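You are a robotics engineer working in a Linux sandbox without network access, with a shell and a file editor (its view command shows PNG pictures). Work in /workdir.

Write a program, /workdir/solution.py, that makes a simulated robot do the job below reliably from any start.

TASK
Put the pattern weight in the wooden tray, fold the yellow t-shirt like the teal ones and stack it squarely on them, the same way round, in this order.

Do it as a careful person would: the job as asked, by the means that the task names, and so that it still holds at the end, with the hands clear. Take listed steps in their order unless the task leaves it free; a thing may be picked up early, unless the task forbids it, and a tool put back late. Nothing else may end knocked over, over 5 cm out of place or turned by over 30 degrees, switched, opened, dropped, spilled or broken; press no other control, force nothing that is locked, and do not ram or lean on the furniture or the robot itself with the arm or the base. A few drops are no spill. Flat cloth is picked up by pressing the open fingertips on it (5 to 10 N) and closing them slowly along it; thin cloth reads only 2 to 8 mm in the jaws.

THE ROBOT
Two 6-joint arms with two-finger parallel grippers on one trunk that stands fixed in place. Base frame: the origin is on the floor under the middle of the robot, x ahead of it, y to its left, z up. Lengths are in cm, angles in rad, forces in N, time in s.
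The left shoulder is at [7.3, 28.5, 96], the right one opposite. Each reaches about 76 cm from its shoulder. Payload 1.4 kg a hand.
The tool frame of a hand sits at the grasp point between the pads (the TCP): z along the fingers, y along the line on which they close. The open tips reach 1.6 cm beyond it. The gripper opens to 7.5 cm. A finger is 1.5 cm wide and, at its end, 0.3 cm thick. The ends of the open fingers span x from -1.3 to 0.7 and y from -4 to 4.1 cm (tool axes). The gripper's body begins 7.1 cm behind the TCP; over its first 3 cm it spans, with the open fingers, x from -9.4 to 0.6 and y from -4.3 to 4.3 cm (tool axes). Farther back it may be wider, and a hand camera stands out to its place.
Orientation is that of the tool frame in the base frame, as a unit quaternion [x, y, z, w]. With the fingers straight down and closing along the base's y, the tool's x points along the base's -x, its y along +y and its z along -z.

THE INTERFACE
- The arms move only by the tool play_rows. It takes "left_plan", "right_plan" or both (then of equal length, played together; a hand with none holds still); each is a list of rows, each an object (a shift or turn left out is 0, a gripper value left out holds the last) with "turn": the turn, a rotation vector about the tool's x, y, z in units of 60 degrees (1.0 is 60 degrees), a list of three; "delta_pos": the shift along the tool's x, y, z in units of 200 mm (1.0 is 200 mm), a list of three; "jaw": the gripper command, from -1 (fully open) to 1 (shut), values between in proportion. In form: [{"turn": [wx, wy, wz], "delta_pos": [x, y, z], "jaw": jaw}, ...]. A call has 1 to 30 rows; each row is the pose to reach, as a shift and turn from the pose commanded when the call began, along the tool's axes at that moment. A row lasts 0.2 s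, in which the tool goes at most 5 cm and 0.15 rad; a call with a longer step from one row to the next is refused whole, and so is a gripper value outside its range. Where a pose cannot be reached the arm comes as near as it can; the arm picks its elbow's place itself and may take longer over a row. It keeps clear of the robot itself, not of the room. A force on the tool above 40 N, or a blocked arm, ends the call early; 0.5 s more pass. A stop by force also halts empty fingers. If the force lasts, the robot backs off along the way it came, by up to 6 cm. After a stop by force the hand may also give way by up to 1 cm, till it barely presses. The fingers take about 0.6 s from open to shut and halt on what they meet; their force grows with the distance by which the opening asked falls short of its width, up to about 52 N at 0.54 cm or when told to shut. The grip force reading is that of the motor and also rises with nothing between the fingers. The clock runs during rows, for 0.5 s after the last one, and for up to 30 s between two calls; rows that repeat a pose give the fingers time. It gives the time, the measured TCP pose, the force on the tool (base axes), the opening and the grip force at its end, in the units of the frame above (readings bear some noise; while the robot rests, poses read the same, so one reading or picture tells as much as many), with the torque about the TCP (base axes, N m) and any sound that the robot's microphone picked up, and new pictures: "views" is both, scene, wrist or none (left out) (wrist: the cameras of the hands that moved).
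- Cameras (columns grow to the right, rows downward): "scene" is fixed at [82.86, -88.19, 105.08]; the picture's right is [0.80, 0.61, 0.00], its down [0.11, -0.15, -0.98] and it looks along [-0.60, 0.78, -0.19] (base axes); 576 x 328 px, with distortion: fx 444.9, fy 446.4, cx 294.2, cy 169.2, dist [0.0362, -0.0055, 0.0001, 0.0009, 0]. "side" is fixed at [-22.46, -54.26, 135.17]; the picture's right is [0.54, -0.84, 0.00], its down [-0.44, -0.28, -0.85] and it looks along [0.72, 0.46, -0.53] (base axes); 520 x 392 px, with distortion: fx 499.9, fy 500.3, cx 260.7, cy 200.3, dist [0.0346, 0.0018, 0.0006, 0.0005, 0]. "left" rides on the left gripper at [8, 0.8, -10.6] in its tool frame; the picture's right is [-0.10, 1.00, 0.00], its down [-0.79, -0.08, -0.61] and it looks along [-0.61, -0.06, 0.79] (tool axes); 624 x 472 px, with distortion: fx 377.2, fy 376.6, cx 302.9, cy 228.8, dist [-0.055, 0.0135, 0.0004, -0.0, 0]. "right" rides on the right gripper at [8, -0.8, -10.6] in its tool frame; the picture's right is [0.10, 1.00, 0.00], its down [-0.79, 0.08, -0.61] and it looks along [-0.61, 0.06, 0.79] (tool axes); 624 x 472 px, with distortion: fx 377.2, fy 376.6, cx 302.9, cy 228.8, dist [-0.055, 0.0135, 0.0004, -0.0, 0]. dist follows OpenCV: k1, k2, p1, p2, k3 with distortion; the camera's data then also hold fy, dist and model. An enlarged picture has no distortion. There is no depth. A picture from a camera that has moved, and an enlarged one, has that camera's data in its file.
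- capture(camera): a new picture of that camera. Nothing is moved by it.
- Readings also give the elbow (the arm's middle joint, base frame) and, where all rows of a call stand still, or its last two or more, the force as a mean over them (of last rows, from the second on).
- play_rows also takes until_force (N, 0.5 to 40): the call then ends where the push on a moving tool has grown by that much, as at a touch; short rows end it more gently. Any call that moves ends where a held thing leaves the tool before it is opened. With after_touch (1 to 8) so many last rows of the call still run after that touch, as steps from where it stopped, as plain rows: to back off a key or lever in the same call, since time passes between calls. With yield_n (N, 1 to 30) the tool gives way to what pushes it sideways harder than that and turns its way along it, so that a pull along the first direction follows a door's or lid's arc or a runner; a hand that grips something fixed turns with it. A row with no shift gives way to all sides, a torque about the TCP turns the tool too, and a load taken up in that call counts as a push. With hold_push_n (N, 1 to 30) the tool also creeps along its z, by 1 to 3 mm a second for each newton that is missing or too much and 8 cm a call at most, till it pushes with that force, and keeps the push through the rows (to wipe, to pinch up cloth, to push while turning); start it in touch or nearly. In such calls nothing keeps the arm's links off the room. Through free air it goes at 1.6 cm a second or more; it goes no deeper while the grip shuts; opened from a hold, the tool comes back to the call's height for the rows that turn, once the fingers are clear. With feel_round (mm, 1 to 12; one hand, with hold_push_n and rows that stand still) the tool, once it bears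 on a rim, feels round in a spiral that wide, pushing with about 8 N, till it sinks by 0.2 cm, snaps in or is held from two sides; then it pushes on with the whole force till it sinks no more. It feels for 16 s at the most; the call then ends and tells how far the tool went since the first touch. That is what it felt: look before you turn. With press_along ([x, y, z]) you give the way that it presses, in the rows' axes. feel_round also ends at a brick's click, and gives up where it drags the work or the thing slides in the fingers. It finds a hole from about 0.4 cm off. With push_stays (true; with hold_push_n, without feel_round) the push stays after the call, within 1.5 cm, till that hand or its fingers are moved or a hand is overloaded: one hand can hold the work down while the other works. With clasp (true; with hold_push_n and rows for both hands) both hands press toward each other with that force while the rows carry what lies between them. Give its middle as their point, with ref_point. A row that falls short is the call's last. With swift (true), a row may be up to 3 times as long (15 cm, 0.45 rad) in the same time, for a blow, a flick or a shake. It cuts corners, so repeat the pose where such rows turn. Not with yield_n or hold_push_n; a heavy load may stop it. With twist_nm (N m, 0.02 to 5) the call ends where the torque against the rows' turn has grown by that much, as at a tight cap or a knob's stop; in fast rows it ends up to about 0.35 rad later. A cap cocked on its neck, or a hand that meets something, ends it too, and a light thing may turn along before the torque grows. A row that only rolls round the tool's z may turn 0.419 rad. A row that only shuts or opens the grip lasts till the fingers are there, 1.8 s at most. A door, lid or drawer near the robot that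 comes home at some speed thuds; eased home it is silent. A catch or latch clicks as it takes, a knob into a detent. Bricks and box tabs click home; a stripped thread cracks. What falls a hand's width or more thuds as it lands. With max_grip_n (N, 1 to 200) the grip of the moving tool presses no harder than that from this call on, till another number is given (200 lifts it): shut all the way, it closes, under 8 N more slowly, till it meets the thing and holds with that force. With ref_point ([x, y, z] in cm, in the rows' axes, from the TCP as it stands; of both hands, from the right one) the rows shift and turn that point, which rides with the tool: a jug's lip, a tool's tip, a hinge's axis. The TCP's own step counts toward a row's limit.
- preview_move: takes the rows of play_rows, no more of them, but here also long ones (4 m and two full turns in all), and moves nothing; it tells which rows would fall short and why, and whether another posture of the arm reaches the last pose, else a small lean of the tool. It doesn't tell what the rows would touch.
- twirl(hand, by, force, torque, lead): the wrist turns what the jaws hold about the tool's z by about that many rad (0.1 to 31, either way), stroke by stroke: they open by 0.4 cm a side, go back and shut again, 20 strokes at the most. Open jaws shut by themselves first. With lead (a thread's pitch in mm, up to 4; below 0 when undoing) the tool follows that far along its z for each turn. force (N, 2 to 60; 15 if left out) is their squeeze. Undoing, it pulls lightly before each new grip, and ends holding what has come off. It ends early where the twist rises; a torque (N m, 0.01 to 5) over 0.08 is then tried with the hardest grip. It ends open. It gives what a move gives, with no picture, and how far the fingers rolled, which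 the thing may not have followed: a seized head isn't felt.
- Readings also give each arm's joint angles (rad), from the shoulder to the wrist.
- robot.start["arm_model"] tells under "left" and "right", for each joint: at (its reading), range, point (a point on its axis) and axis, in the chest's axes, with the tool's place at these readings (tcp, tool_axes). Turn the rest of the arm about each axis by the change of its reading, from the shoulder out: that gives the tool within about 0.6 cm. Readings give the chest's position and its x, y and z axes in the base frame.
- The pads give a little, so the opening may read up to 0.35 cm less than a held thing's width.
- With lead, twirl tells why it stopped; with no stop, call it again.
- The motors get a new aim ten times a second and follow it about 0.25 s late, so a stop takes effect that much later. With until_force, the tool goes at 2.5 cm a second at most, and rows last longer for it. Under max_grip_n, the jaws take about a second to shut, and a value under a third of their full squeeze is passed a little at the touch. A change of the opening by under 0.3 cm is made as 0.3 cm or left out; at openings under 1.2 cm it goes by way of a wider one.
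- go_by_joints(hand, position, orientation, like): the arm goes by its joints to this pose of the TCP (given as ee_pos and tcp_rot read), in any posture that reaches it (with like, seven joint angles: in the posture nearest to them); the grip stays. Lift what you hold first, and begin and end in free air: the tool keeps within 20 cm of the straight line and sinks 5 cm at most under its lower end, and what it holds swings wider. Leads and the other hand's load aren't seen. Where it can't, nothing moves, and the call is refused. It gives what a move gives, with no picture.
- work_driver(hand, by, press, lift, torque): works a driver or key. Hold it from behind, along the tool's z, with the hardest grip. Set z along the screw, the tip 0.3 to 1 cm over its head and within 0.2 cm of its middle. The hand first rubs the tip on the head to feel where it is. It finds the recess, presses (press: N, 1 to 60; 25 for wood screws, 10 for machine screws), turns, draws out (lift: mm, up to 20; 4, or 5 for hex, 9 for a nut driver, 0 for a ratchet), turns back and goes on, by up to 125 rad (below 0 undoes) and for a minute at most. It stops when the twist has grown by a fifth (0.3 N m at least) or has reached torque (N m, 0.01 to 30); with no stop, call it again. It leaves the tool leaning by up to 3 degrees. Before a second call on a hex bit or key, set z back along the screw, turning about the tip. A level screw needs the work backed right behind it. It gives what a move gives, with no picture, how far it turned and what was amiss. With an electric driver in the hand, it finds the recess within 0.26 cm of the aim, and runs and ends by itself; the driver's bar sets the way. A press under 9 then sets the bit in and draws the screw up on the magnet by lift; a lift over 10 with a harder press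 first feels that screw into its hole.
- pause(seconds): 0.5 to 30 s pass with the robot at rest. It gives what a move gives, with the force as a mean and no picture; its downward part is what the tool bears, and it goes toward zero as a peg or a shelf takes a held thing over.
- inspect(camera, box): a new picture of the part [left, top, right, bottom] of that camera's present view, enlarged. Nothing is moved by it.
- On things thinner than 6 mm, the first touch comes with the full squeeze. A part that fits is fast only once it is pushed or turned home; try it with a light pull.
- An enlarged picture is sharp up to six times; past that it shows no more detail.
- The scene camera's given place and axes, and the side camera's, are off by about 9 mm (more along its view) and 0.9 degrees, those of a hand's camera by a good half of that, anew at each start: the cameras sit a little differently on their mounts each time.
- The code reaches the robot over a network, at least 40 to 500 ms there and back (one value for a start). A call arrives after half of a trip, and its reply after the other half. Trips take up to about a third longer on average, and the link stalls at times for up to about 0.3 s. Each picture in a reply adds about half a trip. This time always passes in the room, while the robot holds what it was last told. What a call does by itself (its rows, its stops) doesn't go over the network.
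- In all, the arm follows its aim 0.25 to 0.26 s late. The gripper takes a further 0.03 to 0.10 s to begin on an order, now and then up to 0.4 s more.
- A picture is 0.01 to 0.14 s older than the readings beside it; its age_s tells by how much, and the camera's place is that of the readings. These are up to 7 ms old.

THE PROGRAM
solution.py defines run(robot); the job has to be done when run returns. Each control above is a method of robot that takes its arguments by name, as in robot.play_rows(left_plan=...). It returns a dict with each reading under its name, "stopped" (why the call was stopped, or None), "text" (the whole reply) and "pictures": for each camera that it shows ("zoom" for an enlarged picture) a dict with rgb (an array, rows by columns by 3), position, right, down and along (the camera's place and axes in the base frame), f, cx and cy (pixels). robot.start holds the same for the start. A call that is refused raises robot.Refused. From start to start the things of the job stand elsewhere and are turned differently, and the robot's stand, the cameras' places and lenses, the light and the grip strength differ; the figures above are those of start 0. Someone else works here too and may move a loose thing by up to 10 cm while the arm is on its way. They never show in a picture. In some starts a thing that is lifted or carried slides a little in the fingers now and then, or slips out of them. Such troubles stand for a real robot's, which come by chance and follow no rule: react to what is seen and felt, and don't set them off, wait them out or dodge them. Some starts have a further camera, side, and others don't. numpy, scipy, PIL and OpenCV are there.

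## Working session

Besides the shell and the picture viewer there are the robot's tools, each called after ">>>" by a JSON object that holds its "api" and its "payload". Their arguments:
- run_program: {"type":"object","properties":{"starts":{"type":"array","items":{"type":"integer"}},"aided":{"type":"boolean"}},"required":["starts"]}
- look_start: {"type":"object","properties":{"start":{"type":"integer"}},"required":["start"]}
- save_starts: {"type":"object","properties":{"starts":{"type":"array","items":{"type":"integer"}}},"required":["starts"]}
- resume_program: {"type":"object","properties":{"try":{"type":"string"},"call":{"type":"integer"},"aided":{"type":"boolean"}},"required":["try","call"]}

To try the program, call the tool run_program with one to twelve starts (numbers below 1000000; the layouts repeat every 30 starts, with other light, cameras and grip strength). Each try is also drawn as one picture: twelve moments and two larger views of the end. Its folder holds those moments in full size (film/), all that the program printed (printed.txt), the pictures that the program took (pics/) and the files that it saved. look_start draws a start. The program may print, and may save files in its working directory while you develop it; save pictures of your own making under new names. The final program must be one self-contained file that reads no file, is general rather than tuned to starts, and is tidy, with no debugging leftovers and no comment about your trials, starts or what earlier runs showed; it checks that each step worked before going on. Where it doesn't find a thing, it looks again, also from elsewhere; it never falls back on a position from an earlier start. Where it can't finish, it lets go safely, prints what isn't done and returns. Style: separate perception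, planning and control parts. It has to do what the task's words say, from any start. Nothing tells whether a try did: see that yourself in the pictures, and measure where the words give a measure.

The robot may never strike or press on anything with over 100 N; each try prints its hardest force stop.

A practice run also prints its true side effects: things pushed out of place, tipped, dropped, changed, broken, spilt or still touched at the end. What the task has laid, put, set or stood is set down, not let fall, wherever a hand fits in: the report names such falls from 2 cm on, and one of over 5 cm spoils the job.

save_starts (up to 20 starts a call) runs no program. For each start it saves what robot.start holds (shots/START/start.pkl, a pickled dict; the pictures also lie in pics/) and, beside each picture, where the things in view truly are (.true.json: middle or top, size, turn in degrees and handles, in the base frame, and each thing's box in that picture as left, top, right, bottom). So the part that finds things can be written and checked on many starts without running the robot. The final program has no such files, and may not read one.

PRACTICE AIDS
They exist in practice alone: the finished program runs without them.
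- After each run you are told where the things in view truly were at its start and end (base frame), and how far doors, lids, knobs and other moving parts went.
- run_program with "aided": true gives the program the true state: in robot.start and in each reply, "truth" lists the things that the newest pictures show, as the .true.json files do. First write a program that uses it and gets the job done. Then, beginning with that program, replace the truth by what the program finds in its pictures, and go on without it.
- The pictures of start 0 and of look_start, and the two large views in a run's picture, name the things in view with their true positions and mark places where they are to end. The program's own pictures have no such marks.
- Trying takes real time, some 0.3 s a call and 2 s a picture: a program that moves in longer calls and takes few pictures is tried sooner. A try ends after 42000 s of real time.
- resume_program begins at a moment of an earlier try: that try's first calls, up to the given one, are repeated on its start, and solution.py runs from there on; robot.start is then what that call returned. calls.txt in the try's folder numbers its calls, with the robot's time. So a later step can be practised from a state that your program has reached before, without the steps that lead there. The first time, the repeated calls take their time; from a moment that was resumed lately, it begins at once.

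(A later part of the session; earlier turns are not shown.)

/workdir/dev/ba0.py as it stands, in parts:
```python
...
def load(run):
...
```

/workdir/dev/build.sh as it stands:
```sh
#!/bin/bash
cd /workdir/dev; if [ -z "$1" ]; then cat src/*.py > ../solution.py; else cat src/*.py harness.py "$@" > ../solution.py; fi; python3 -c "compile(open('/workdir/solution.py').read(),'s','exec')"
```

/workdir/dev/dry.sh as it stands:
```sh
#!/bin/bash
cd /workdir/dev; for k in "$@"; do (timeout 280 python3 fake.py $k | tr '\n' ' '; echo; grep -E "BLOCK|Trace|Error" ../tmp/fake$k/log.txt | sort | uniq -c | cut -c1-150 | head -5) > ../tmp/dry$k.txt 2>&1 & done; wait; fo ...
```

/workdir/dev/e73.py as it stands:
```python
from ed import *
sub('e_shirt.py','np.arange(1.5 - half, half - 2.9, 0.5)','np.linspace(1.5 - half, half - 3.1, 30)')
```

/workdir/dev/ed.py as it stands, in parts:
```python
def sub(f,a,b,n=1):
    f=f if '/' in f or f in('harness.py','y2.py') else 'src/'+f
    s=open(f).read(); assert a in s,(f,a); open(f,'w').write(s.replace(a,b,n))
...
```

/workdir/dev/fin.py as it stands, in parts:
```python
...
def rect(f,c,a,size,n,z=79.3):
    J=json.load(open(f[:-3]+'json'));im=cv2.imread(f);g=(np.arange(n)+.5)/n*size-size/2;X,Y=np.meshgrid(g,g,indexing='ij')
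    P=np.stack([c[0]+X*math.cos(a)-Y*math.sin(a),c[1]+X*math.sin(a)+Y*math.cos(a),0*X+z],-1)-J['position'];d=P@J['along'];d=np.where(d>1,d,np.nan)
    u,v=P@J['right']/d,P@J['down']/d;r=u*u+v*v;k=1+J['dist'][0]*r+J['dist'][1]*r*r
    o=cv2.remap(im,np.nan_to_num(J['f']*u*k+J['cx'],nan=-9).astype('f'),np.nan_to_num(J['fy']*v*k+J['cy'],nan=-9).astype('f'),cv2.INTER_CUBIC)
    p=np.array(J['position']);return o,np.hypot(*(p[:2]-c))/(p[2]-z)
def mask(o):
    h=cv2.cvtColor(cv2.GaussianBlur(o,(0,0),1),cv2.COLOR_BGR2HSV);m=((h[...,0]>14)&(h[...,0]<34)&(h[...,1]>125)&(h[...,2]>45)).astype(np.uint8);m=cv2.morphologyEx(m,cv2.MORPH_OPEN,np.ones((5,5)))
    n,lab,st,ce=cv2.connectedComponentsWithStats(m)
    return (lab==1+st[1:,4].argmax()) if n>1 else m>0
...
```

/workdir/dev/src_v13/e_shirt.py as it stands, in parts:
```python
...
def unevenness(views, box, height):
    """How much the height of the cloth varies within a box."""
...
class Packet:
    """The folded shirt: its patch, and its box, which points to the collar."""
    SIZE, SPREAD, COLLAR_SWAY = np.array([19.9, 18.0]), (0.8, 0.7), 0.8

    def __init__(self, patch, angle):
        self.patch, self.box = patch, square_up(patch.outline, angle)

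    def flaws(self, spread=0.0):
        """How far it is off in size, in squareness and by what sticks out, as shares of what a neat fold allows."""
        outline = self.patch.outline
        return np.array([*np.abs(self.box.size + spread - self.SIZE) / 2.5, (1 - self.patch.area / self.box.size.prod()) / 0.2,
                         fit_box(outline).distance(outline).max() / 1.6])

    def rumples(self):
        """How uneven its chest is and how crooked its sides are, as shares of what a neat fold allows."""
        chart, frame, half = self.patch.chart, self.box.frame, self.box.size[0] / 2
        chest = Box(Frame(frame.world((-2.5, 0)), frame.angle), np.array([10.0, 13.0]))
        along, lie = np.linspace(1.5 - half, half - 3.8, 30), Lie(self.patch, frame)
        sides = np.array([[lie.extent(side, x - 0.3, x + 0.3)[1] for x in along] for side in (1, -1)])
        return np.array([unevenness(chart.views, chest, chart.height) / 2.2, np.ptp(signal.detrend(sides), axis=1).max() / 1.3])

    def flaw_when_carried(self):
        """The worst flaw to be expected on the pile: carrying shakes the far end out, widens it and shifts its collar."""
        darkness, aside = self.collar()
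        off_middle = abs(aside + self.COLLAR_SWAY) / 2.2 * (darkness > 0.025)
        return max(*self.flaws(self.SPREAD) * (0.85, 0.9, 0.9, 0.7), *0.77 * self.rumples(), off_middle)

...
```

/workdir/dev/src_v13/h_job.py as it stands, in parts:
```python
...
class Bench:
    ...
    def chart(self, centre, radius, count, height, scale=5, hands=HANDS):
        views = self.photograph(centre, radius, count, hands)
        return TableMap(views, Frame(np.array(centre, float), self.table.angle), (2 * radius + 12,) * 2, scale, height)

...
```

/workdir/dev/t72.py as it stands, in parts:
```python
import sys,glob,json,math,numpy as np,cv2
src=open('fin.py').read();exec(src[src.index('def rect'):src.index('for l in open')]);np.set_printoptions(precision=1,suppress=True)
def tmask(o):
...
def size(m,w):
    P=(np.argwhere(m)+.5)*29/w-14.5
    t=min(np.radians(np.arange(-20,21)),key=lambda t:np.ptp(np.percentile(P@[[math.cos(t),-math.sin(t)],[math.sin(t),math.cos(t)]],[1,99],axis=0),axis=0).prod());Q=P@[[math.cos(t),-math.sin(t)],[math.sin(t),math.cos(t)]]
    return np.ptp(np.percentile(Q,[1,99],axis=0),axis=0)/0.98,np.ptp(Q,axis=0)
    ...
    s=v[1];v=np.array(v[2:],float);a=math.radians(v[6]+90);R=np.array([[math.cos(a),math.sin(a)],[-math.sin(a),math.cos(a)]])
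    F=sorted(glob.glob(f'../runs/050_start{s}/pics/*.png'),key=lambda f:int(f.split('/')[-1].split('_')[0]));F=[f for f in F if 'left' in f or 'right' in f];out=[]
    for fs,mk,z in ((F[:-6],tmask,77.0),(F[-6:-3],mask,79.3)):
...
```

```bash
cd /workdir/dev; cat > e74.py <<'EOF'
from ed import *
sub('e_shirt.py','''    SIZE, SPREAD, COLLAR_SWAY = np.array([19.9, 18.0]), (0.8, 0.7), 0.8
''','''    SIZE, LEEWAY = np.array([19.9, 17.75]), np.array([2.3, 2.1])
    SPREAD, COLLAR_SWAY = (0.8, 0.7), 0.8
''')
sub('e_shirt.py','''        outline = self.patch.outline
        return np.array([*np.abs(self.box.size + spread - self.SIZE) / 2.5, (1 - self.patch.area / self.box.size.prod()) / 0.2,
''','''        outline, size = self.patch.outline, self.box.size
        return np.array([*np.abs(size + spread - self.SIZE) / self.LEEWAY, (1 - self.patch.area / size.prod()) / 0.2,
''')
sub('e_shirt.py','half - 3.8, 30)','half - 3.4, 30)')
sub('e_shirt.py','''        return np.array([unevenness(chart.views, chest, chart.height) / 2.2, np.ptp(signal.detrend(sides), axis=1).max() / 1.3])
''','''        bulges = np.ptp(ndimage.gaussian_filter1d(signal.detrend(sides), 2), axis=1)
        return np.array([unevenness(chart.views, chest, chart.height) / 2.2, bulges.max() / 1.1])
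''')
sub('e_shirt.py','(0.85, 0.9, 0.9, 0.7)','(0.8, 0.85, 0.9, 0.7)')
EOF
PYTHONPATH=. python3 e74.py; python3 t69.py 044 045 046 048 | awk '{print $1,$5,$6,$7}' | sort -k2.3 | pr -4 -t -w 120; python3 - <<'EOF'
import pickle,numpy as np
R=pickle.load(open('/workdir/tmp/folds.pkl','rb'))
for a in (0.9,0.95,1.0,1.15): print(a,sum(r['pre'].max()<a for r in R),sum(r['pre'].max()<a and 'post' in r for r in R),sum(r['pre'].max()<a and 'post' in r and r['post'].max()<a for r in R),len(R))
EOF
```

```text
44/149:06 H0.39 H0.84 OK      48/201:36 J0.76 L0.75 OK	    44/34:10 H0.91 B1.01	  46/187:04 W1.18 -
48/204:06 C0.55 L0.87 OK      48/203:03 C0.77 -		    44/120:18 W0.92 -		  45/183:06 H1.19 -
46/191:12 H0.58 L0.86 OK      46/187:40 H0.78 -		    44/54:26 C0.93 -		  46/184:27 B1.20 C1.25
48/201:24 H0.59 L0.86 OK      44/115:06 H0.79 C1.18	    45/188:22 H0.93 -		  45/185:08 B1.20 C1.45
48/200:06 H0.63 H0.71 OK      48/206:06 J0.80 J0.80 OK	    46/189:04 C0.93 B1.86	  45/167:12 H1.20 H0.82
44/156:10 H0.65 J0.95	      48/208:06 W0.80 W1.28	    45/168:08 C0.93 C1.25	  46/195:28 H1.20 H1.30
45/161:20 C0.66 H0.64 OK      46/195:10 H0.81 B1.36	    45/183:18 H0.96 L0.78	  45/188:08 H1.22 C1.80
44/115:19 H0.66 H0.87 OK      45/182:08 H0.81 H0.77 OK	    46/199:08 H0.97 H1.40	  45/160:12 H1.23 -
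44/57:16 H0.66 L0.74 OK	      48/207:43 L0.82 B0.98	    48/209:08 W0.99 H0.90	  48/208:43 W1.26 W1.13
45/173:05 J0.66 L0.84 OK      48/203:18 C0.82 B2.90	    44/50:06 H1.03 H1.11	  46/197:12 B1.36 L0.82
45/185:26 J0.68 H0.82 OK      45/161:06 C0.82 C1.25	    48/211:29 W1.03 W0.83	  44/57:06 C1.50 -
48/203:32 W0.68 W1.23	      45/184:22 H0.86 -		    44/54:06 H1.04 C1.21	  46/192:31 C1.50 B1.47
44/107:24 H0.69 -	      44/83:27 J0.86 J0.67 OK	    48/207:24 J1.05 -		  48/211:10 B1.69 B2.42
46/179:09 H0.69 H0.71 OK      46/184:10 W0.86 L0.76 OK	    46/192:08 H1.05 C1.25	  46/188:26 B1.73 W1.69
48/203:48 C0.70 -	      44/61:06 H0.87 J0.84 OK	    48/202:04 B1.07 B1.67	  44/83:05 B1.85 -
44/134:06 H0.70 H0.83 OK      48/205:06 H0.88 -		    48/208:26 W1.07 W1.37	  46/189:25 B1.93 B3.86
48/201:06 H0.70 H1.25	      48/210:06 J0.88 C0.88 OK	    46/188:10 B1.08 B1.65	  45/184:38 B2.12 -
46/187:18 H0.75 H0.87 OK      46/160:10 H0.89 L0.86 OK	    46/168:14 H1.12 H1.35	  45/184:06 L6.04 -
44/107:08 B0.76 -
0.9 37 30 21 73
0.95 43 33 22 73
1.0 46 36 25 73
1.15 55 44 28 73
```

```bash
cd /workdir/dev; ./build.sh y7.py; ./dry.sh 0 27; grep -hE "^(RUMPLES|FLAWS)" ../tmp/fake0/log.txt | cut -c1-60; ./build.sh; rm -rf src_v14; cp -r src src_v14; md5sum ../solution.py; awk 'length>132' ../solution.py | wc -l; grep -c -E "DEV|harness|pickle|open\(" ../solution.py
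```

```text
Not done: folding the yellow t-shirt neatly and stacking it. real 38 0 473.79999999999995 
Not done: folding the yellow t-shirt neatly and stacking it. real 36 27 410.60000000000014 
FLAWS [19.  16.8] 0.03 0.11 0.01 0.13 neck 0.001 [11.5  2.5]
RUMPLES 0.00 0.06
FLAWS [18.7 17.6] 0.54 0.06 0.14 0.29 neck 0.001 [ 9.3 -2.5]
RUMPLES 0.00 0.33
FLAWS [18.9 19.5] 0.45 0.85 0.63 1.14 neck 0.002 [11.1 -0.5]
RUMPLES 0.00 1.35
71a0cbebd5b6218c6b01daf549db5099  ../solution.py
0
0
```

>>> {"api": "run_program", "payload": {"starts": [326,327,328,329,330,331,332,333,334,335,336,337], "aided": false}}

```text
start 326: the program ran to its end; ended at 1275 s after 460 calls; force stops 0; side effects: none; picture: runs/051_start326/film.png
truly, at the start (base frame, cm): pattern weight middle [37.7, -26.0, 75.8], turned -145.0 degrees; wooden tray top [50.0, 22.5, 74.5], turned 90.0 degrees; yellow t-shirt middle [51.4, -0.3, 76.4], its own corners (two of the hem, then the upper outer ends) [[50.1, 2.2, 74.2], [46.8, 7.4, 74.3], [49.0, 7.8, 74.4], [56.1, -5.8, 74.1]], the middle of its top edge [54.3, 11.3, 74.2], 26% lying open; wooden tray middle [50.0, 22.5, 75.1], turned -90.0 degrees; folded teal t-shirt middle [54.3, -52.6, 77.0], turned -78.0 degrees; folded teal t-shirt middle [54.7, -51.6, 75.0], turned -80.0 degrees
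truly, at the end (base frame, cm): pattern weight middle [49.2, 22.5, 76.3], turned -70.0 degrees; wooden tray top [50.0, 22.5, 74.5], turned 90.0 degrees; yellow t-shirt middle [53.3, -52.3, 79.5], its own corners (two of the hem, then the upper outer ends) [[60.3, -48.0, 79.5], [62.0, -56.7, 78.8], [58.1, -49.9, 78.5], [49.1, -48.3, 80.2]], the middle of its top edge [62.6, -50.4, 78.3], 27% lying open; wooden tray middle [50.0, 22.5, 75.1], turned -90.0 degrees; folded teal t-shirt middle [54.0, -52.4, 77.0], turned -78.0 degrees; folded teal t-shirt middle [54.3, -51.7, 75.0], turned -80.0 degrees
Done.

start 327: the program ran to its end; ended at 1516 s after 557 calls; force stops 0; side effects: none; picture: runs/051_start327/film.png
truly, at the start (base frame, cm): pattern weight middle [41.7, -13.5, 75.8], turned -58.0 degrees; wooden tray top [55.0, 37.5, 74.5], turned 90.0 degrees; yellow t-shirt middle [59.3, 6.5, 76.4], its own corners (two of the hem, then the upper outer ends) [[57.7, 8.8, 74.2], [53.8, 13.6, 74.3], [56.0, 14.3, 74.4], [64.5, 1.5, 74.1]], the middle of its top edge [60.9, 18.4, 74.2], 26% lying open; folded teal t-shirt middle [57.0, -31.7, 77.0], turned -115.0 degrees; folded teal t-shirt middle [57.2, -31.6, 75.0], turned -118.0 degrees; wooden tray middle [55.0, 37.5, 75.1], turned -90.0 degrees
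truly, at the end (base frame, cm): pattern weight middle [53.9, 37.8, 76.3], turned 2.0 degrees; wooden tray top [55.0, 37.5, 74.5], turned 90.0 degrees; yellow t-shirt middle [55.3, -32.7, 79.5], its own corners (two of the hem, then the upper outer ends) [[64.2, -29.9, 79.7], [61.5, -40.3, 78.9], [60.0, -33.9, 79.5], [56.7, -37.6, 79.7]], the middle of its top edge [64.3, -34.7, 78.3], 28% lying open; wooden tray middle [55.0, 37.5, 75.1], turned -90.0 degrees; folded teal t-shirt middle [56.0, -32.3, 77.0], turned -103.0 degrees; folded teal t-shirt middle [55.7, -31.8, 75.0], turned -104.0 degrees
Done.

start 328: the program ran to its end; ended at 2234 s after 825 calls; force stops 0; side effects: none; picture: runs/051_start328/film.png
truly, at the start (base frame, cm): pattern weight middle [56.6, -38.8, 75.8], turned -131.0 degrees; wooden tray top [50.0, 12.5, 74.5], turned 90.0 degrees; yellow t-shirt middle [56.9, -11.8, 76.4], its own corners (two of the hem, then the upper outer ends) [[55.0, -9.8, 74.2], [50.3, -5.7, 74.3], [52.3, -4.6, 74.4], [62.9, -15.7, 74.1]], the middle of its top edge [56.4, 0.2, 74.2], 26% lying open; wooden tray middle [50.0, 12.5, 75.1], turned -90.0 degrees; folded teal t-shirt middle [47.8, -57.6, 77.0], turned -78.0 degrees; folded teal t-shirt middle [48.2, -56.7, 75.0], turned -81.0 degrees
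truly, at the end (base frame, cm): pattern weight middle [45.3, 11.9, 76.3], turned -74.0 degrees; wooden tray top [50.0, 12.5, 74.5], turned 90.0 degrees; yellow t-shirt middle [45.9, -57.8, 79.5], its own corners (two of the hem, then the upper outer ends) [[54.9, -50.6, 79.5], [55.8, -64.6, 79.7], [47.4, -59.4, 78.5], [44.7, -55.1, 78.9]], the middle of its top edge [54.4, -56.2, 78.8], 29% lying open; folded teal t-shirt middle [46.8, -57.9, 77.0], turned -79.0 degrees; wooden tray middle [50.0, 12.5, 75.1], turned -90.0 degrees; folded teal t-shirt middle [47.1, -57.4, 75.0], turned -81.0 degrees
Done.

start 329: the program ran to its end; ended at 1893 s after 770 calls; force stops 0; side effects: none; picture: runs/051_start329/film.png
truly, at the start (base frame, cm): pattern weight middle [54.9, -30.9, 75.8], turned -31.0 degrees; wooden tray top [50.0, 17.5, 74.5], turned 90.0 degrees; yellow t-shirt middle [60.3, -8.5, 76.4], its own corners (two of the hem, then the upper outer ends) [[57.9, -7.0, 74.2], [52.5, -4.1, 74.3], [54.2, -2.6, 74.4], [67.0, -11.1, 74.1]], the middle of its top edge [57.1, 3.1, 74.2], 26% lying open; folded teal t-shirt middle [43.7, -55.6, 77.0], turned -78.0 degrees; folded teal t-shirt middle [44.1, -54.6, 75.0], turned -80.0 degrees; wooden tray middle [50.0, 17.5, 75.1], turned -90.0 degrees
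truly, at the end (base frame, cm): pattern weight middle [49.9, 17.6, 76.3], turned 45.0 degrees; wooden tray top [50.0, 17.5, 74.5], turned 90.0 degrees; yellow t-shirt middle [41.5, -54.8, 79.3], its own corners (two of the hem, then the upper outer ends) [[50.5, -50.7, 78.9], [52.0, -57.6, 79.4], [41.2, -52.7, 80.9], [45.8, -55.5, 78.7]], the middle of its top edge [50.5, -53.0, 78.9], 27% lying open; folded teal t-shirt middle [42.4, -55.2, 77.0], turned -75.0 degrees; folded teal t-shirt middle [42.6, -54.5, 75.0], turned -75.0 degrees; wooden tray middle [50.0, 17.5, 75.1], turned -90.0 degrees
Done.

start 330: the program ran to its end; ended at 2065 s after 856 calls; force stops 2, the hardest at 40 N; side effects: none; picture: runs/051_start330/film.png
truly, at the start (base frame, cm): pattern weight middle [53.4, -35.1, 75.8], turned -31.0 degrees; wooden tray top [50.0, 12.5, 74.5], turned 90.0 degrees; yellow t-shirt middle [52.6, -12.9, 76.4], its own corners (two of the hem, then the upper outer ends) [[51.4, -10.4, 74.2], [48.3, -5.1, 74.3], [50.5, -4.7, 74.4], [57.0, -18.6, 74.1]], the middle of its top edge [56.0, -1.4, 74.2], 26% lying open; wooden tray middle [50.0, 12.5, 75.1], turned -90.0 degrees; folded teal t-shirt middle [55.7, -61.7, 77.0], turned -116.0 degrees; folded teal t-shirt middle [55.9, -61.5, 75.0], turned -119.0 degrees
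truly, at the end (base frame, cm): pattern weight middle [49.6, 12.6, 76.3], turned 40.0 degrees; wooden tray top [50.0, 12.5, 74.5], turned 90.0 degrees; yellow t-shirt middle [54.8, -61.3, 79.4], its own corners (two of the hem, then the upper outer ends) [[66.1, -62.6, 79.3], [59.1, -72.6, 78.9], [58.1, -62.9, 79.0], [52.4, -63.7, 78.6]], the middle of its top edge [62.4, -65.4, 78.7], 30% lying open; wooden tray middle [50.0, 12.5, 75.1], turned -90.0 degrees
Done.

start 331: the program ran to its end; ended at 875 s after 343 calls; force stops 0; side effects: none; picture: runs/051_start331/film.png
truly, at the start (base frame, cm): pattern weight middle [47.6, -24.8, 75.8], turned -86.0 degrees; wooden tray top [45.0, 17.5, 74.5], turned 90.0 degrees; yellow t-shirt middle [48.0, -8.1, 76.4], its own corners (two of the hem, then the upper outer ends) [[45.7, -6.5, 74.2], [40.4, -3.3, 74.3], [42.2, -1.9, 74.4], [54.6, -10.9, 74.1]], the middle of its top edge [45.3, 3.6, 74.2], 27% lying open; wooden tray middle [45.0, 17.5, 75.1], turned -90.0 degrees
truly, at the end (base frame, cm): pattern weight middle [44.8, 17.6, 76.3], turned -15.0 degrees; wooden tray top [45.0, 17.5, 74.5], turned 90.0 degrees; yellow t-shirt middle [56.1, -57.3, 79.3], its own corners (two of the hem, then the upper outer ends) [[63.2, -55.1, 78.9], [62.3, -65.5, 78.9], [61.5, -57.4, 79.6], [55.6, -54.7, 78.6]], the middle of its top edge [65.8, -57.7, 78.2], 30% lying open; wooden tray middle [45.0, 17.5, 75.1], turned -90.0 degrees
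Done.

start 332: the program ran to its end; ended at 1105 s after 402 calls; force stops 0; side effects: none; picture: runs/051_start332/film.png
truly, at the start (base frame, cm): pattern weight middle [36.9, -20.4, 75.8], turned 16.0 degrees; wooden tray top [45.0, 17.5, 74.5], turned 90.0 degrees; yellow t-shirt middle [53.7, -11.4, 76.4], its own corners (two of the hem, then the upper outer ends) [[51.8, -9.3, 74.2], [47.2, -5.2, 74.3], [49.3, -4.1, 74.4], [59.6, -15.5, 74.1]], the middle of its top edge [53.4, 0.6, 74.2], 26% lying open; wooden tray middle [45.0, 17.5, 75.1], turned -90.0 degrees; folded teal t-shirt middle [41.6, -48.9, 77.0], turned -71.0 degrees; folded teal t-shirt middle [41.9, -47.9, 75.0], turned -73.0 degrees
truly, at the end (base frame, cm): pattern weight middle [44.5, 18.0, 76.3], turned 69.0 degrees; wooden tray top [45.0, 17.5, 74.5], turned 90.0 degrees; yellow t-shirt middle [39.2, -49.4, 79.4], its own corners (two of the hem, then the upper outer ends) [[45.6, -38.6, 79.0], [48.7, -51.2, 80.0], [40.5, -51.5, 78.5], [40.0, -50.6, 79.3]], the middle of its top edge [47.7, -46.1, 78.5], 29% lying open; folded teal t-shirt middle [39.8, -49.2, 77.0], turned -65.0 degrees; folded teal t-shirt middle [39.9, -48.5, 75.0], turned -67.0 degrees; wooden tray middle [45.0, 17.5, 75.1], turned -90.0 degrees
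Done.

start 333: the program ran to its end; ended at 2012 s after 737 calls; force stops 0; side effects: none; picture: runs/051_start333/film.png
truly, at the start (base frame, cm): pattern weight middle [44.4, -28.2, 75.8], turned 163.0 degrees; wooden tray top [45.0, 17.5, 74.5], turned 90.0 degrees; yellow t-shirt middle [51.2, -7.0, 76.4], its own corners (two of the hem, then the upper outer ends) [[49.8, -4.6, 74.2], [46.1, 0.4, 74.3], [48.3, 1.0, 74.4], [56.2, -12.2, 74.1]], the middle of its top edge [53.4, 4.8, 74.2], 26% lying open; folded teal t-shirt middle [42.9, -51.4, 77.0], turned -56.0 degrees; wooden tray middle [45.0, 17.5, 75.1], turned -90.0 degrees; folded teal t-shirt middle [42.9, -50.9, 75.0], turned -59.0 degrees
truly, at the end (base frame, cm): pattern weight middle [44.6, 17.6, 76.3], turned -120.0 degrees; wooden tray top [45.0, 17.5, 74.5], turned 90.0 degrees; yellow t-shirt middle [40.9, -51.3, 79.5], its own corners (two of the hem, then the upper outer ends) [[43.3, -41.1, 79.9], [49.2, -52.2, 78.9], [46.1, -50.7, 78.6], [43.9, -51.8, 78.6]], the middle of its top edge [48.7, -46.2, 78.2], 27% lying open; folded teal t-shirt middle [41.9, -50.6, 77.0], turned -60.0 degrees; folded teal t-shirt middle [41.9, -50.6, 75.0], turned -62.0 degrees; wooden tray middle [45.0, 17.5, 75.1], turned -90.0 degrees
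Done.

start 334: the program did not end by itself; ended at 6778 s after 2898 calls; force stops 0; side effects: ct pile was pushed out of place; ct pile was pushed out of place; ct tee is still touched; picture: runs/051_start334/film.png
truly, at the start (base frame, cm): pattern weight middle [56.9, 30.9, 75.8], turned -5.0 degrees; wooden tray top [15.9, 47.7, 74.5], turned 135.0 degrees; yellow t-shirt middle [35.7, 31.7, 76.4], its own corners (two of the hem, then the upper outer ends) [[33.0, 31.0, 74.2], [27.2, 29.0, 74.3], [27.2, 31.2, 74.4], [42.1, 34.9, 74.1]], the middle of its top edge [25.0, 37.2, 74.2], 26% lying open; wooden tray middle [15.9, 47.7, 75.1], turned -45.0 degrees
truly, at the end (base frame, cm): pattern weight middle [15.4, 48.2, 76.3], turned 54.0 degrees; wooden tray top [15.1, 47.9, 74.5], turned 137.0 degrees; yellow t-shirt middle [50.5, 8.9, 76.1], its own corners (two of the hem, then the upper outer ends) [[46.0, -0.4, 74.2], [38.9, 10.2, 74.2], [55.7, 1.9, 74.1], [60.4, 7.6, 76.2]], the middle of its top edge [58.4, 13.6, 74.4], 26% lying open; folded teal t-shirt middle [78.8, -6.4, 77.0], turned -44.0 degrees; folded teal t-shirt middle [78.7, 0.7, 75.0], turned -26.0 degrees; wooden tray middle [15.1, 47.9, 75.1], turned -43.0 degrees

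start 335: the program ran to its end; ended at 2171 s after 785 calls; force stops 0; side effects: none; picture: runs/051_start335/film.png
truly, at the start (base frame, cm): pattern weight middle [50.4, -22.8, 75.8], turned 104.0 degrees; wooden tray top [55.0, 22.5, 74.5], turned 90.0 degrees; yellow t-shirt middle [57.3, -4.3, 76.4], its own corners (two of the hem, then the upper outer ends) [[55.7, -2.0, 74.2], [51.8, 2.8, 74.3], [54.0, 3.5, 74.4], [62.5, -9.2, 74.1]], the middle of its top edge [58.8, 7.6, 74.2], 26% lying open; wooden tray middle [55.0, 22.5, 75.1], turned -90.0 degrees; folded teal t-shirt middle [53.6, -52.9, 77.0], turned -62.0 degrees; folded teal t-shirt middle [53.7, -52.1, 75.0], turned -64.0 degrees
truly, at the end (base frame, cm): pattern weight middle [54.6, 23.1, 76.3], turned 167.0 degrees; wooden tray top [55.0, 22.5, 74.5], turned 90.0 degrees; yellow t-shirt middle [51.2, -52.5, 79.4], its own corners (two of the hem, then the upper outer ends) [[56.6, -46.8, 79.6], [59.5, -54.0, 79.0], [52.0, -47.9, 80.0], [50.4, -48.7, 78.6]], the middle of its top edge [60.1, -46.7, 78.1], 30% lying open; folded teal t-shirt middle [52.2, -52.9, 77.0], turned -60.0 degrees; wooden tray middle [55.0, 22.5, 75.1], turned -90.0 degrees; folded teal t-shirt middle [52.3, -52.5, 75.0], turned -63.0 degrees
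Done.

start 336: the program ran to its end; ended at 788 s after 312 calls; force stops 1, the hardest at 40 N; side effects: none; picture: runs/051_start336/film.png
truly, at the start (base frame, cm): pattern weight middle [48.9, -9.1, 75.8], turned -154.0 degrees; wooden tray top [50.0, 32.5, 74.5], turned 90.0 degrees; yellow t-shirt middle [55.1, 7.0, 76.4], its own corners (two of the hem, then the upper outer ends) [[53.2, 9.0, 74.2], [48.6, 13.2, 74.3], [50.7, 14.2, 74.4], [61.0, 2.8, 74.1]], the middle of its top edge [54.9, 18.9, 74.2], 26% lying open; folded teal t-shirt middle [51.3, -36.9, 77.0], turned -126.0 degrees; folded teal t-shirt middle [51.4, -36.5, 75.0], turned -129.0 degrees; wooden tray middle [50.0, 32.5, 75.1], turned -90.0 degrees
truly, at the end (base frame, cm): pattern weight middle [48.6, 32.1, 76.3], turned -107.0 degrees; wooden tray top [50.0, 32.5, 74.5], turned 90.0 degrees; yellow t-shirt middle [50.0, -36.2, 79.4], its own corners (two of the hem, then the upper outer ends) [[57.8, -40.9, 80.0], [54.1, -46.1, 79.2], [53.9, -35.0, 80.3], [51.6, -40.3, 78.6]], the middle of its top edge [56.6, -42.2, 79.8], 28% lying open; wooden tray middle [50.0, 32.5, 75.1], turned -90.0 degrees; folded teal t-shirt middle [51.6, -36.5, 77.0], turned -132.0 degrees; folded teal t-shirt middle [50.9, -37.2, 75.0], turned -127.0 degrees
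Done.

start 337: the program ran to its end; ended at 3380 s after 1150 calls; force stops 0; side effects: none; picture: runs/051_start337/film.png
truly, at the start (base frame, cm): pattern weight middle [27.9, -25.5, 75.8], turned -132.0 degrees; wooden tray top [35.0, 27.5, 74.5], turned 90.0 degrees; yellow t-shirt middle [35.6, -0.3, 76.4], its own corners (two of the hem, then the upper outer ends) [[33.2, 1.1, 74.2], [27.7, 3.8, 74.3], [29.3, 5.4, 74.4], [42.5, -2.6, 74.1]], the middle of its top edge [32.0, 11.1, 74.2], 26% lying open; wooden tray middle [35.0, 27.5, 75.1], turned -90.0 degrees; folded teal t-shirt middle [37.3, -49.0, 77.0], turned -53.0 degrees; folded teal t-shirt middle [37.2, -48.7, 75.0], turned -56.0 degrees
truly, at the end (base frame, cm): pattern weight middle [37.4, 27.6, 76.3], turned -69.0 degrees; wooden tray top [35.0, 27.5, 74.5], turned 90.0 degrees; yellow t-shirt middle [35.3, -47.9, 79.4], its own corners (two of the hem, then the upper outer ends) [[41.9, -41.3, 79.2], [46.3, -48.2, 79.2], [38.2, -51.5, 78.9], [31.3, -46.4, 78.8]], the middle of its top edge [43.3, -42.8, 79.0], 28% lying open; wooden tray middle [35.0, 27.5, 75.1], turned -90.0 degrees; folded teal t-shirt middle [36.6, -48.2, 77.0], turned -59.0 degrees; folded teal t-shirt middle [36.6, -48.1, 75.0], turned -59.0 degrees
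Done.
```

```bash
cd /workdir/dev; md5sum ../solution.py; grep -c '^051' truth_end.txt; sed -i '/^051/d' truth_end.txt; cat >> truth_end.txt <<'EOF'
051 326 53.3 -52.3 62.6 -50.4 54.0 -52.4 -78
051 327 55.3 -32.7 64.3 -34.7 56.0 -32.3 -103
051 328 45.9 -57.8 54.4 -56.2 46.8 -57.9 -79
051 329 41.5 -54.8 50.5 -53.0 42.4 -55.2 -75
051 330 54.8 -61.3 62.4 -65.4 nan nan -116
051 331 56.1 -57.3 65.8 -57.7 nan nan -95
051 332 39.2 -49.4 47.7 -46.1 39.8 -49.2 -65
051 333 40.9 -51.3 48.7 -46.2 41.9 -50.6 -60
051 335 51.2 -52.5 60.1 -46.7 52.2 -52.9 -60
051 336 50.0 -36.2 56.6 -42.2 51.6 -36.5 -132
051 337 35.3 -47.9 43.3 -42.8 36.6 -48.2 -59
EOF
python3 fin.py 051 280 4; cat ../runs/051_start334/printed.txt; tail -2 ../runs/051_start334/calls.txt; ls -la --time-style=full-iso ../runs/051_start33[47]/calls.txt
```

```text
71a0cbebd5b6218c6b01daf549db5099  ../solution.py
0
326 sizes [ 18.1  16.8] [ 17.9  16.5] [ 19.6  17.8] fill 0.94 obl 0.11 | true centre [-0.7  0.2] neck [ 8.8  0.2] neck-centre [ 9.5 -0.1]
327 sizes [ 18.1  17.5] [ 19.3  18.3] [ 18.5  17.5] fill 0.96 obl 0.32 | true centre [-0.6 -0.5] neck [ 8.6 -0.5] neck-centre [ 9.2  0.1]
328 sizes [ 17.7  18.7] [ 17.7  18.7] [ 17.6  18.4] fill 0.97 obl 0.26 | true centre [-0.9  0.3] neck [ 7.8  0.2] neck-centre [ 8.6 -0.1]
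329 sizes [ 17.3  16.4] [ 17.4  16.5] [ 17.4  16.5] fill 1.00 obl 0.08 | true centre [-0.8  0.6] neck [ 8.4  0. ] neck-centre [ 9.2 -0.6]
330 sizes [ 17.2  17.6] [ 17.   17.1] [ 16.8  17.3] fill 0.98 obl 0.16 | true centre [ nan  nan] neck [ nan  nan] neck-centre [ 8.6 -0.4]
331 sizes [ 17.8  18.2] [ 18.1  18.5] [ 18.5  19.1] fill 0.98 obl 0.19 | true centre [ nan  nan] neck [ nan  nan] neck-centre [ 9.7  0.4]
332 sizes [ 17.7  18.8] [ 18.2  19.6] [ 18.   19.3] fill 0.97 obl 0.15 | true centre [-0.6  0.1] neck [ 8.5 -0.5] neck-centre [ 9.1 -0.6]
333 sizes [ 18.6  17.3] [ 18.8  17.3] [ 18.9  17.2] fill 0.98 obl 0.14 | true centre [-1.2 -0.1] neck [ 8.1  0.4] neck-centre [ 9.3  0.5]
335 sizes [ 18.9  16.9] [ 18.9  17.3] [ 18.9  17.4] fill 0.94 obl 0.30 | true centre [-0.7  0.8] neck [ 9.9  1.4] neck-centre [ 10.6   0.6]
336 sizes [ 19.4  18.8] [ 18.9  18.9] [ 18.7  19. ] fill 0.98 obl 0.40 | true centre [-1.4 -0.8] neck [ 7.5 -0.9] neck-centre [ 8.9 -0. ]
337 sizes [ 18.   17.5] [ 17.6  16.9] [ 17.6  17.6] fill 0.98 obl 0.02 | true centre [-1.   0.9] neck [ 8.5  1.2] neck-centre [ 9.5  0.3]
2897 6776.2 s play_rows
2898 6778.1 s play_rows
-rw-r--r-- 1 agent agent 68016 1970-01-01 00:00:00.000000000 +0000 ../runs/051_start334/calls.txt
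-rw-r--r-- 1 agent agent 26131 1970-01-01 00:00:00.000000000 +0000 ../runs/051_start337/calls.txt
```

View /workdir/tmp/m.png

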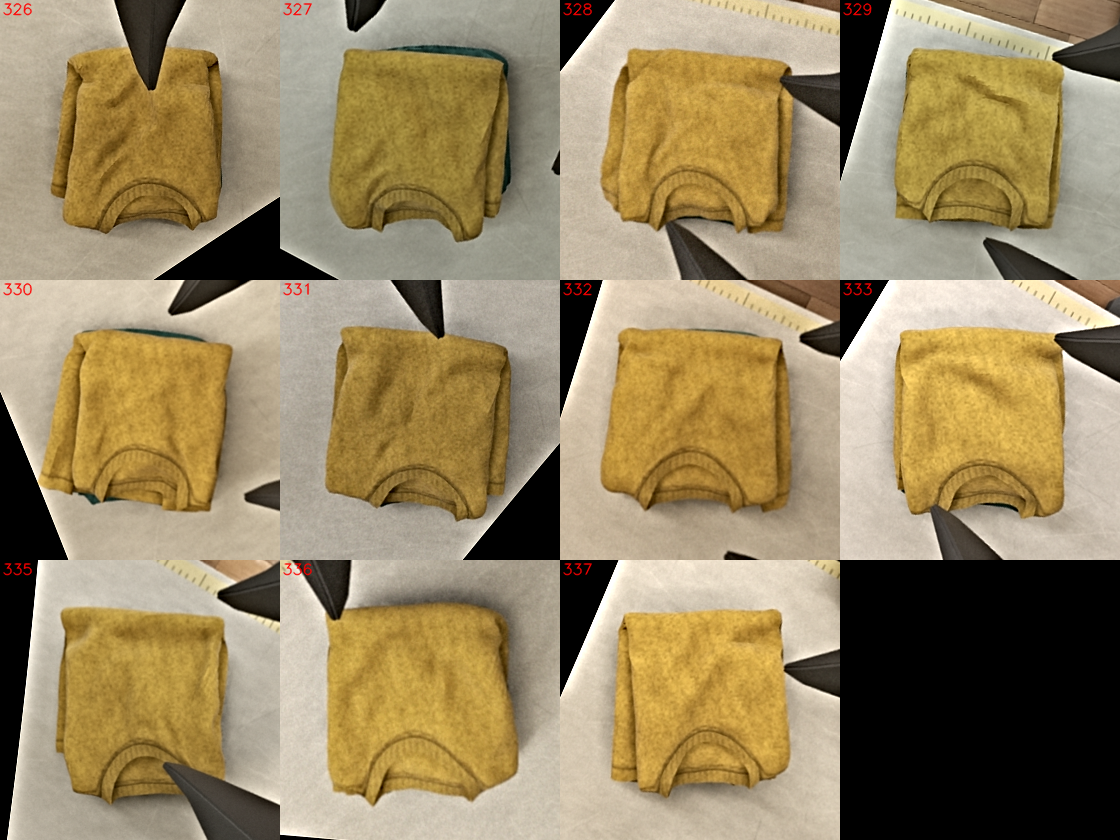

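View /workdir/runs/051_start334/film.png

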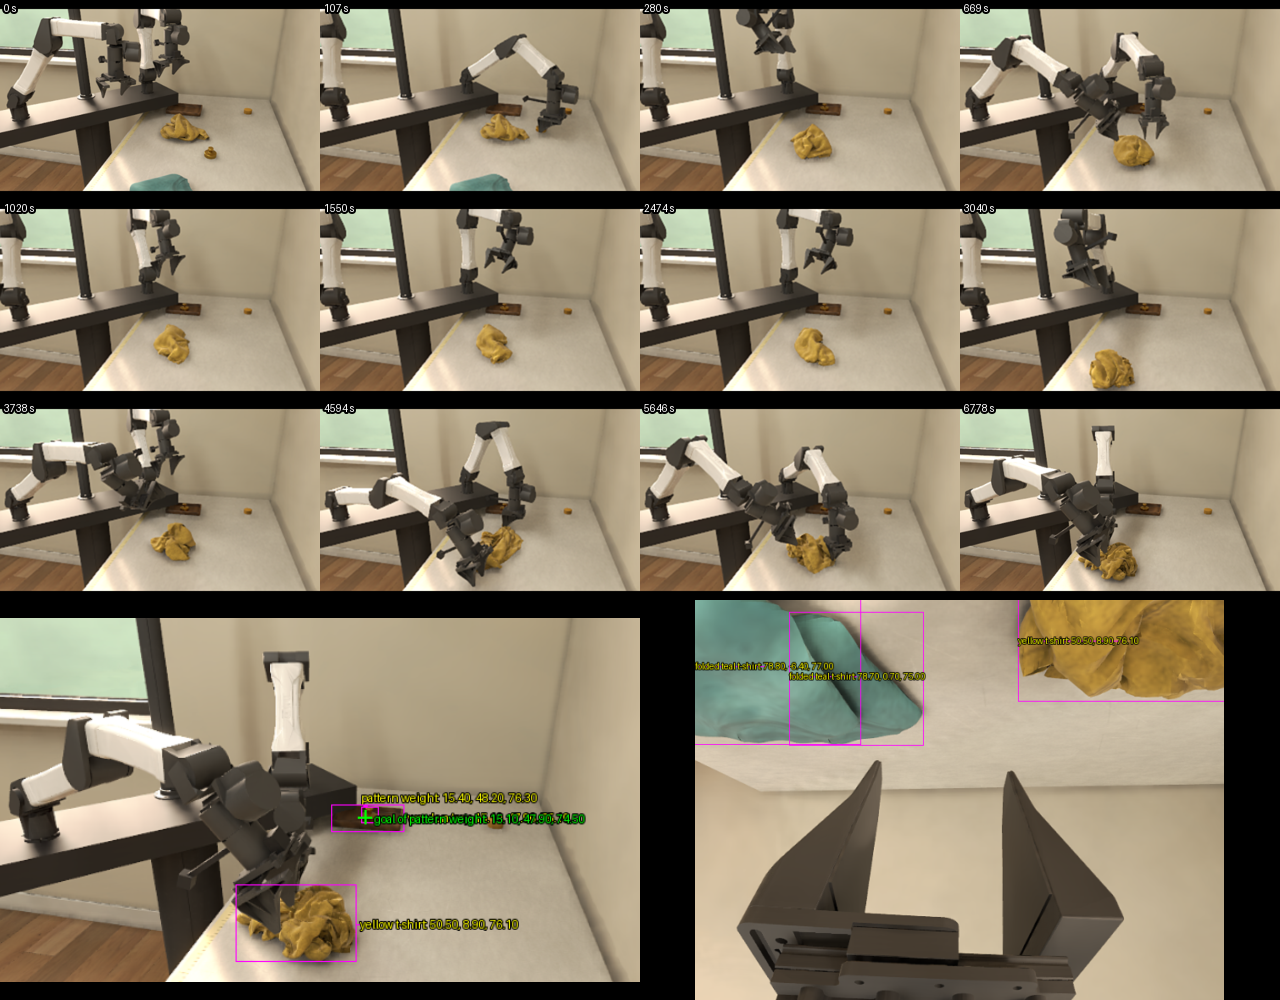

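```bash
cd /workdir/dev; cat > t76.py <<'EOF'
import sys,glob,json,math,numpy as np,cv2
src=open('fin.py').read();exec(src[src.index('def rect'):src.index('for l in open')])
F=sorted(glob.glob('../runs/051_start334/pics/*.png'),key=lambda f:int(f.split('/')[-1].split('_')[0]));F=[f for f in F if 'left' in f or 'right' in f];print(len(F),F[-1]);T=[]
for k in list(range(24,164,4))+list(range(170,len(F)-4,max((len(F)-170)//5,1))):
    best=None
    for f in F[k:k+4]:
        o,ob=rect(f,np.array([52,10.]),0,72,165,75.5);s=(o.sum(2)>0).mean()+mask(o).sum()/1500
        if best is None or s>best[0]: best=(s,o,f)
    o=np.ascontiguousarray(best[1][::-1,::-1]);cv2.putText(o,best[2].split('/')[-1][:-4],(2,12),0,0.4,(0,0,255),1,cv2.LINE_AA);T.append(o)
T=T[:40];T+=[T[0]*0]*(-len(T)%8);cv2.imwrite('../tmp/m2.png',np.vstack([np.hstack(T[i:i+8]) for i in range(0,len(T),8)]))
EOF
timeout 100 python3 t76.py; sed "s/'050'/'051'/; s/050_start/051_start/; s/F\[:-6\]/F[-60:-6]/" t72.py > t77.py; timeout 100 python3 t77.py 330 331
```

```text
637 ../runs/051_start334/pics/2977_left.png
326 teal [18.2 16.5] full [19.  16.9] obl 0.03 | yellow [18.  16.8] full [18.9 17.4] obl 0.11
327 teal [18.  16.7] full [18.9 17.1] obl 0.06 | yellow [18.4 17.5] full [19.2 18.1] obl 0.23
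328 teal [18.  16.3] full [18.7 16.8] obl 0.07 | yellow [17.6 18.4] full [18.4 18.9] obl 0.10
329 teal [17.7 16.2] full [18.4 16.7] obl 0.08 | yellow [17.2 16.4] full [17.7 16.8] obl 0.08
330 teal [18.1 15.9] full [18.7 16.3] obl 0.04 | yellow [17.2 17.6] full [17.7 18.2] obl 0.16
331 teal [18.4 16.6] full [19.3 17. ] obl 0.06 | yellow [17.7 18.1] full [18.6 18.6] obl 0.19
332 teal [18.3 16.9] full [19.3 17.7] obl 0.12 | yellow [18.  19.3] full [19.  20.1] obl 0.13
333 teal [18.4 16.7] full [19.2 17.3] obl 0.03 | yellow [18.6 17.2] full [19.4 17.4] obl 0.14
335 teal [17.7 16.4] full [18.5 16.8] obl 0.05 | yellow [18.9 17.3] full [19.8 17.8] obl 0.03
336 teal [20.4 19.5] full [22.  20.9] obl 0.07 | yellow [18.7 19. ] full [19.6 19.7] obl 0.20
337 teal [17.8 16.2] full [18.5 16.7] obl 0.03 | yellow [17.9 17.6] full [18.9 18.3] obl 0.02
```

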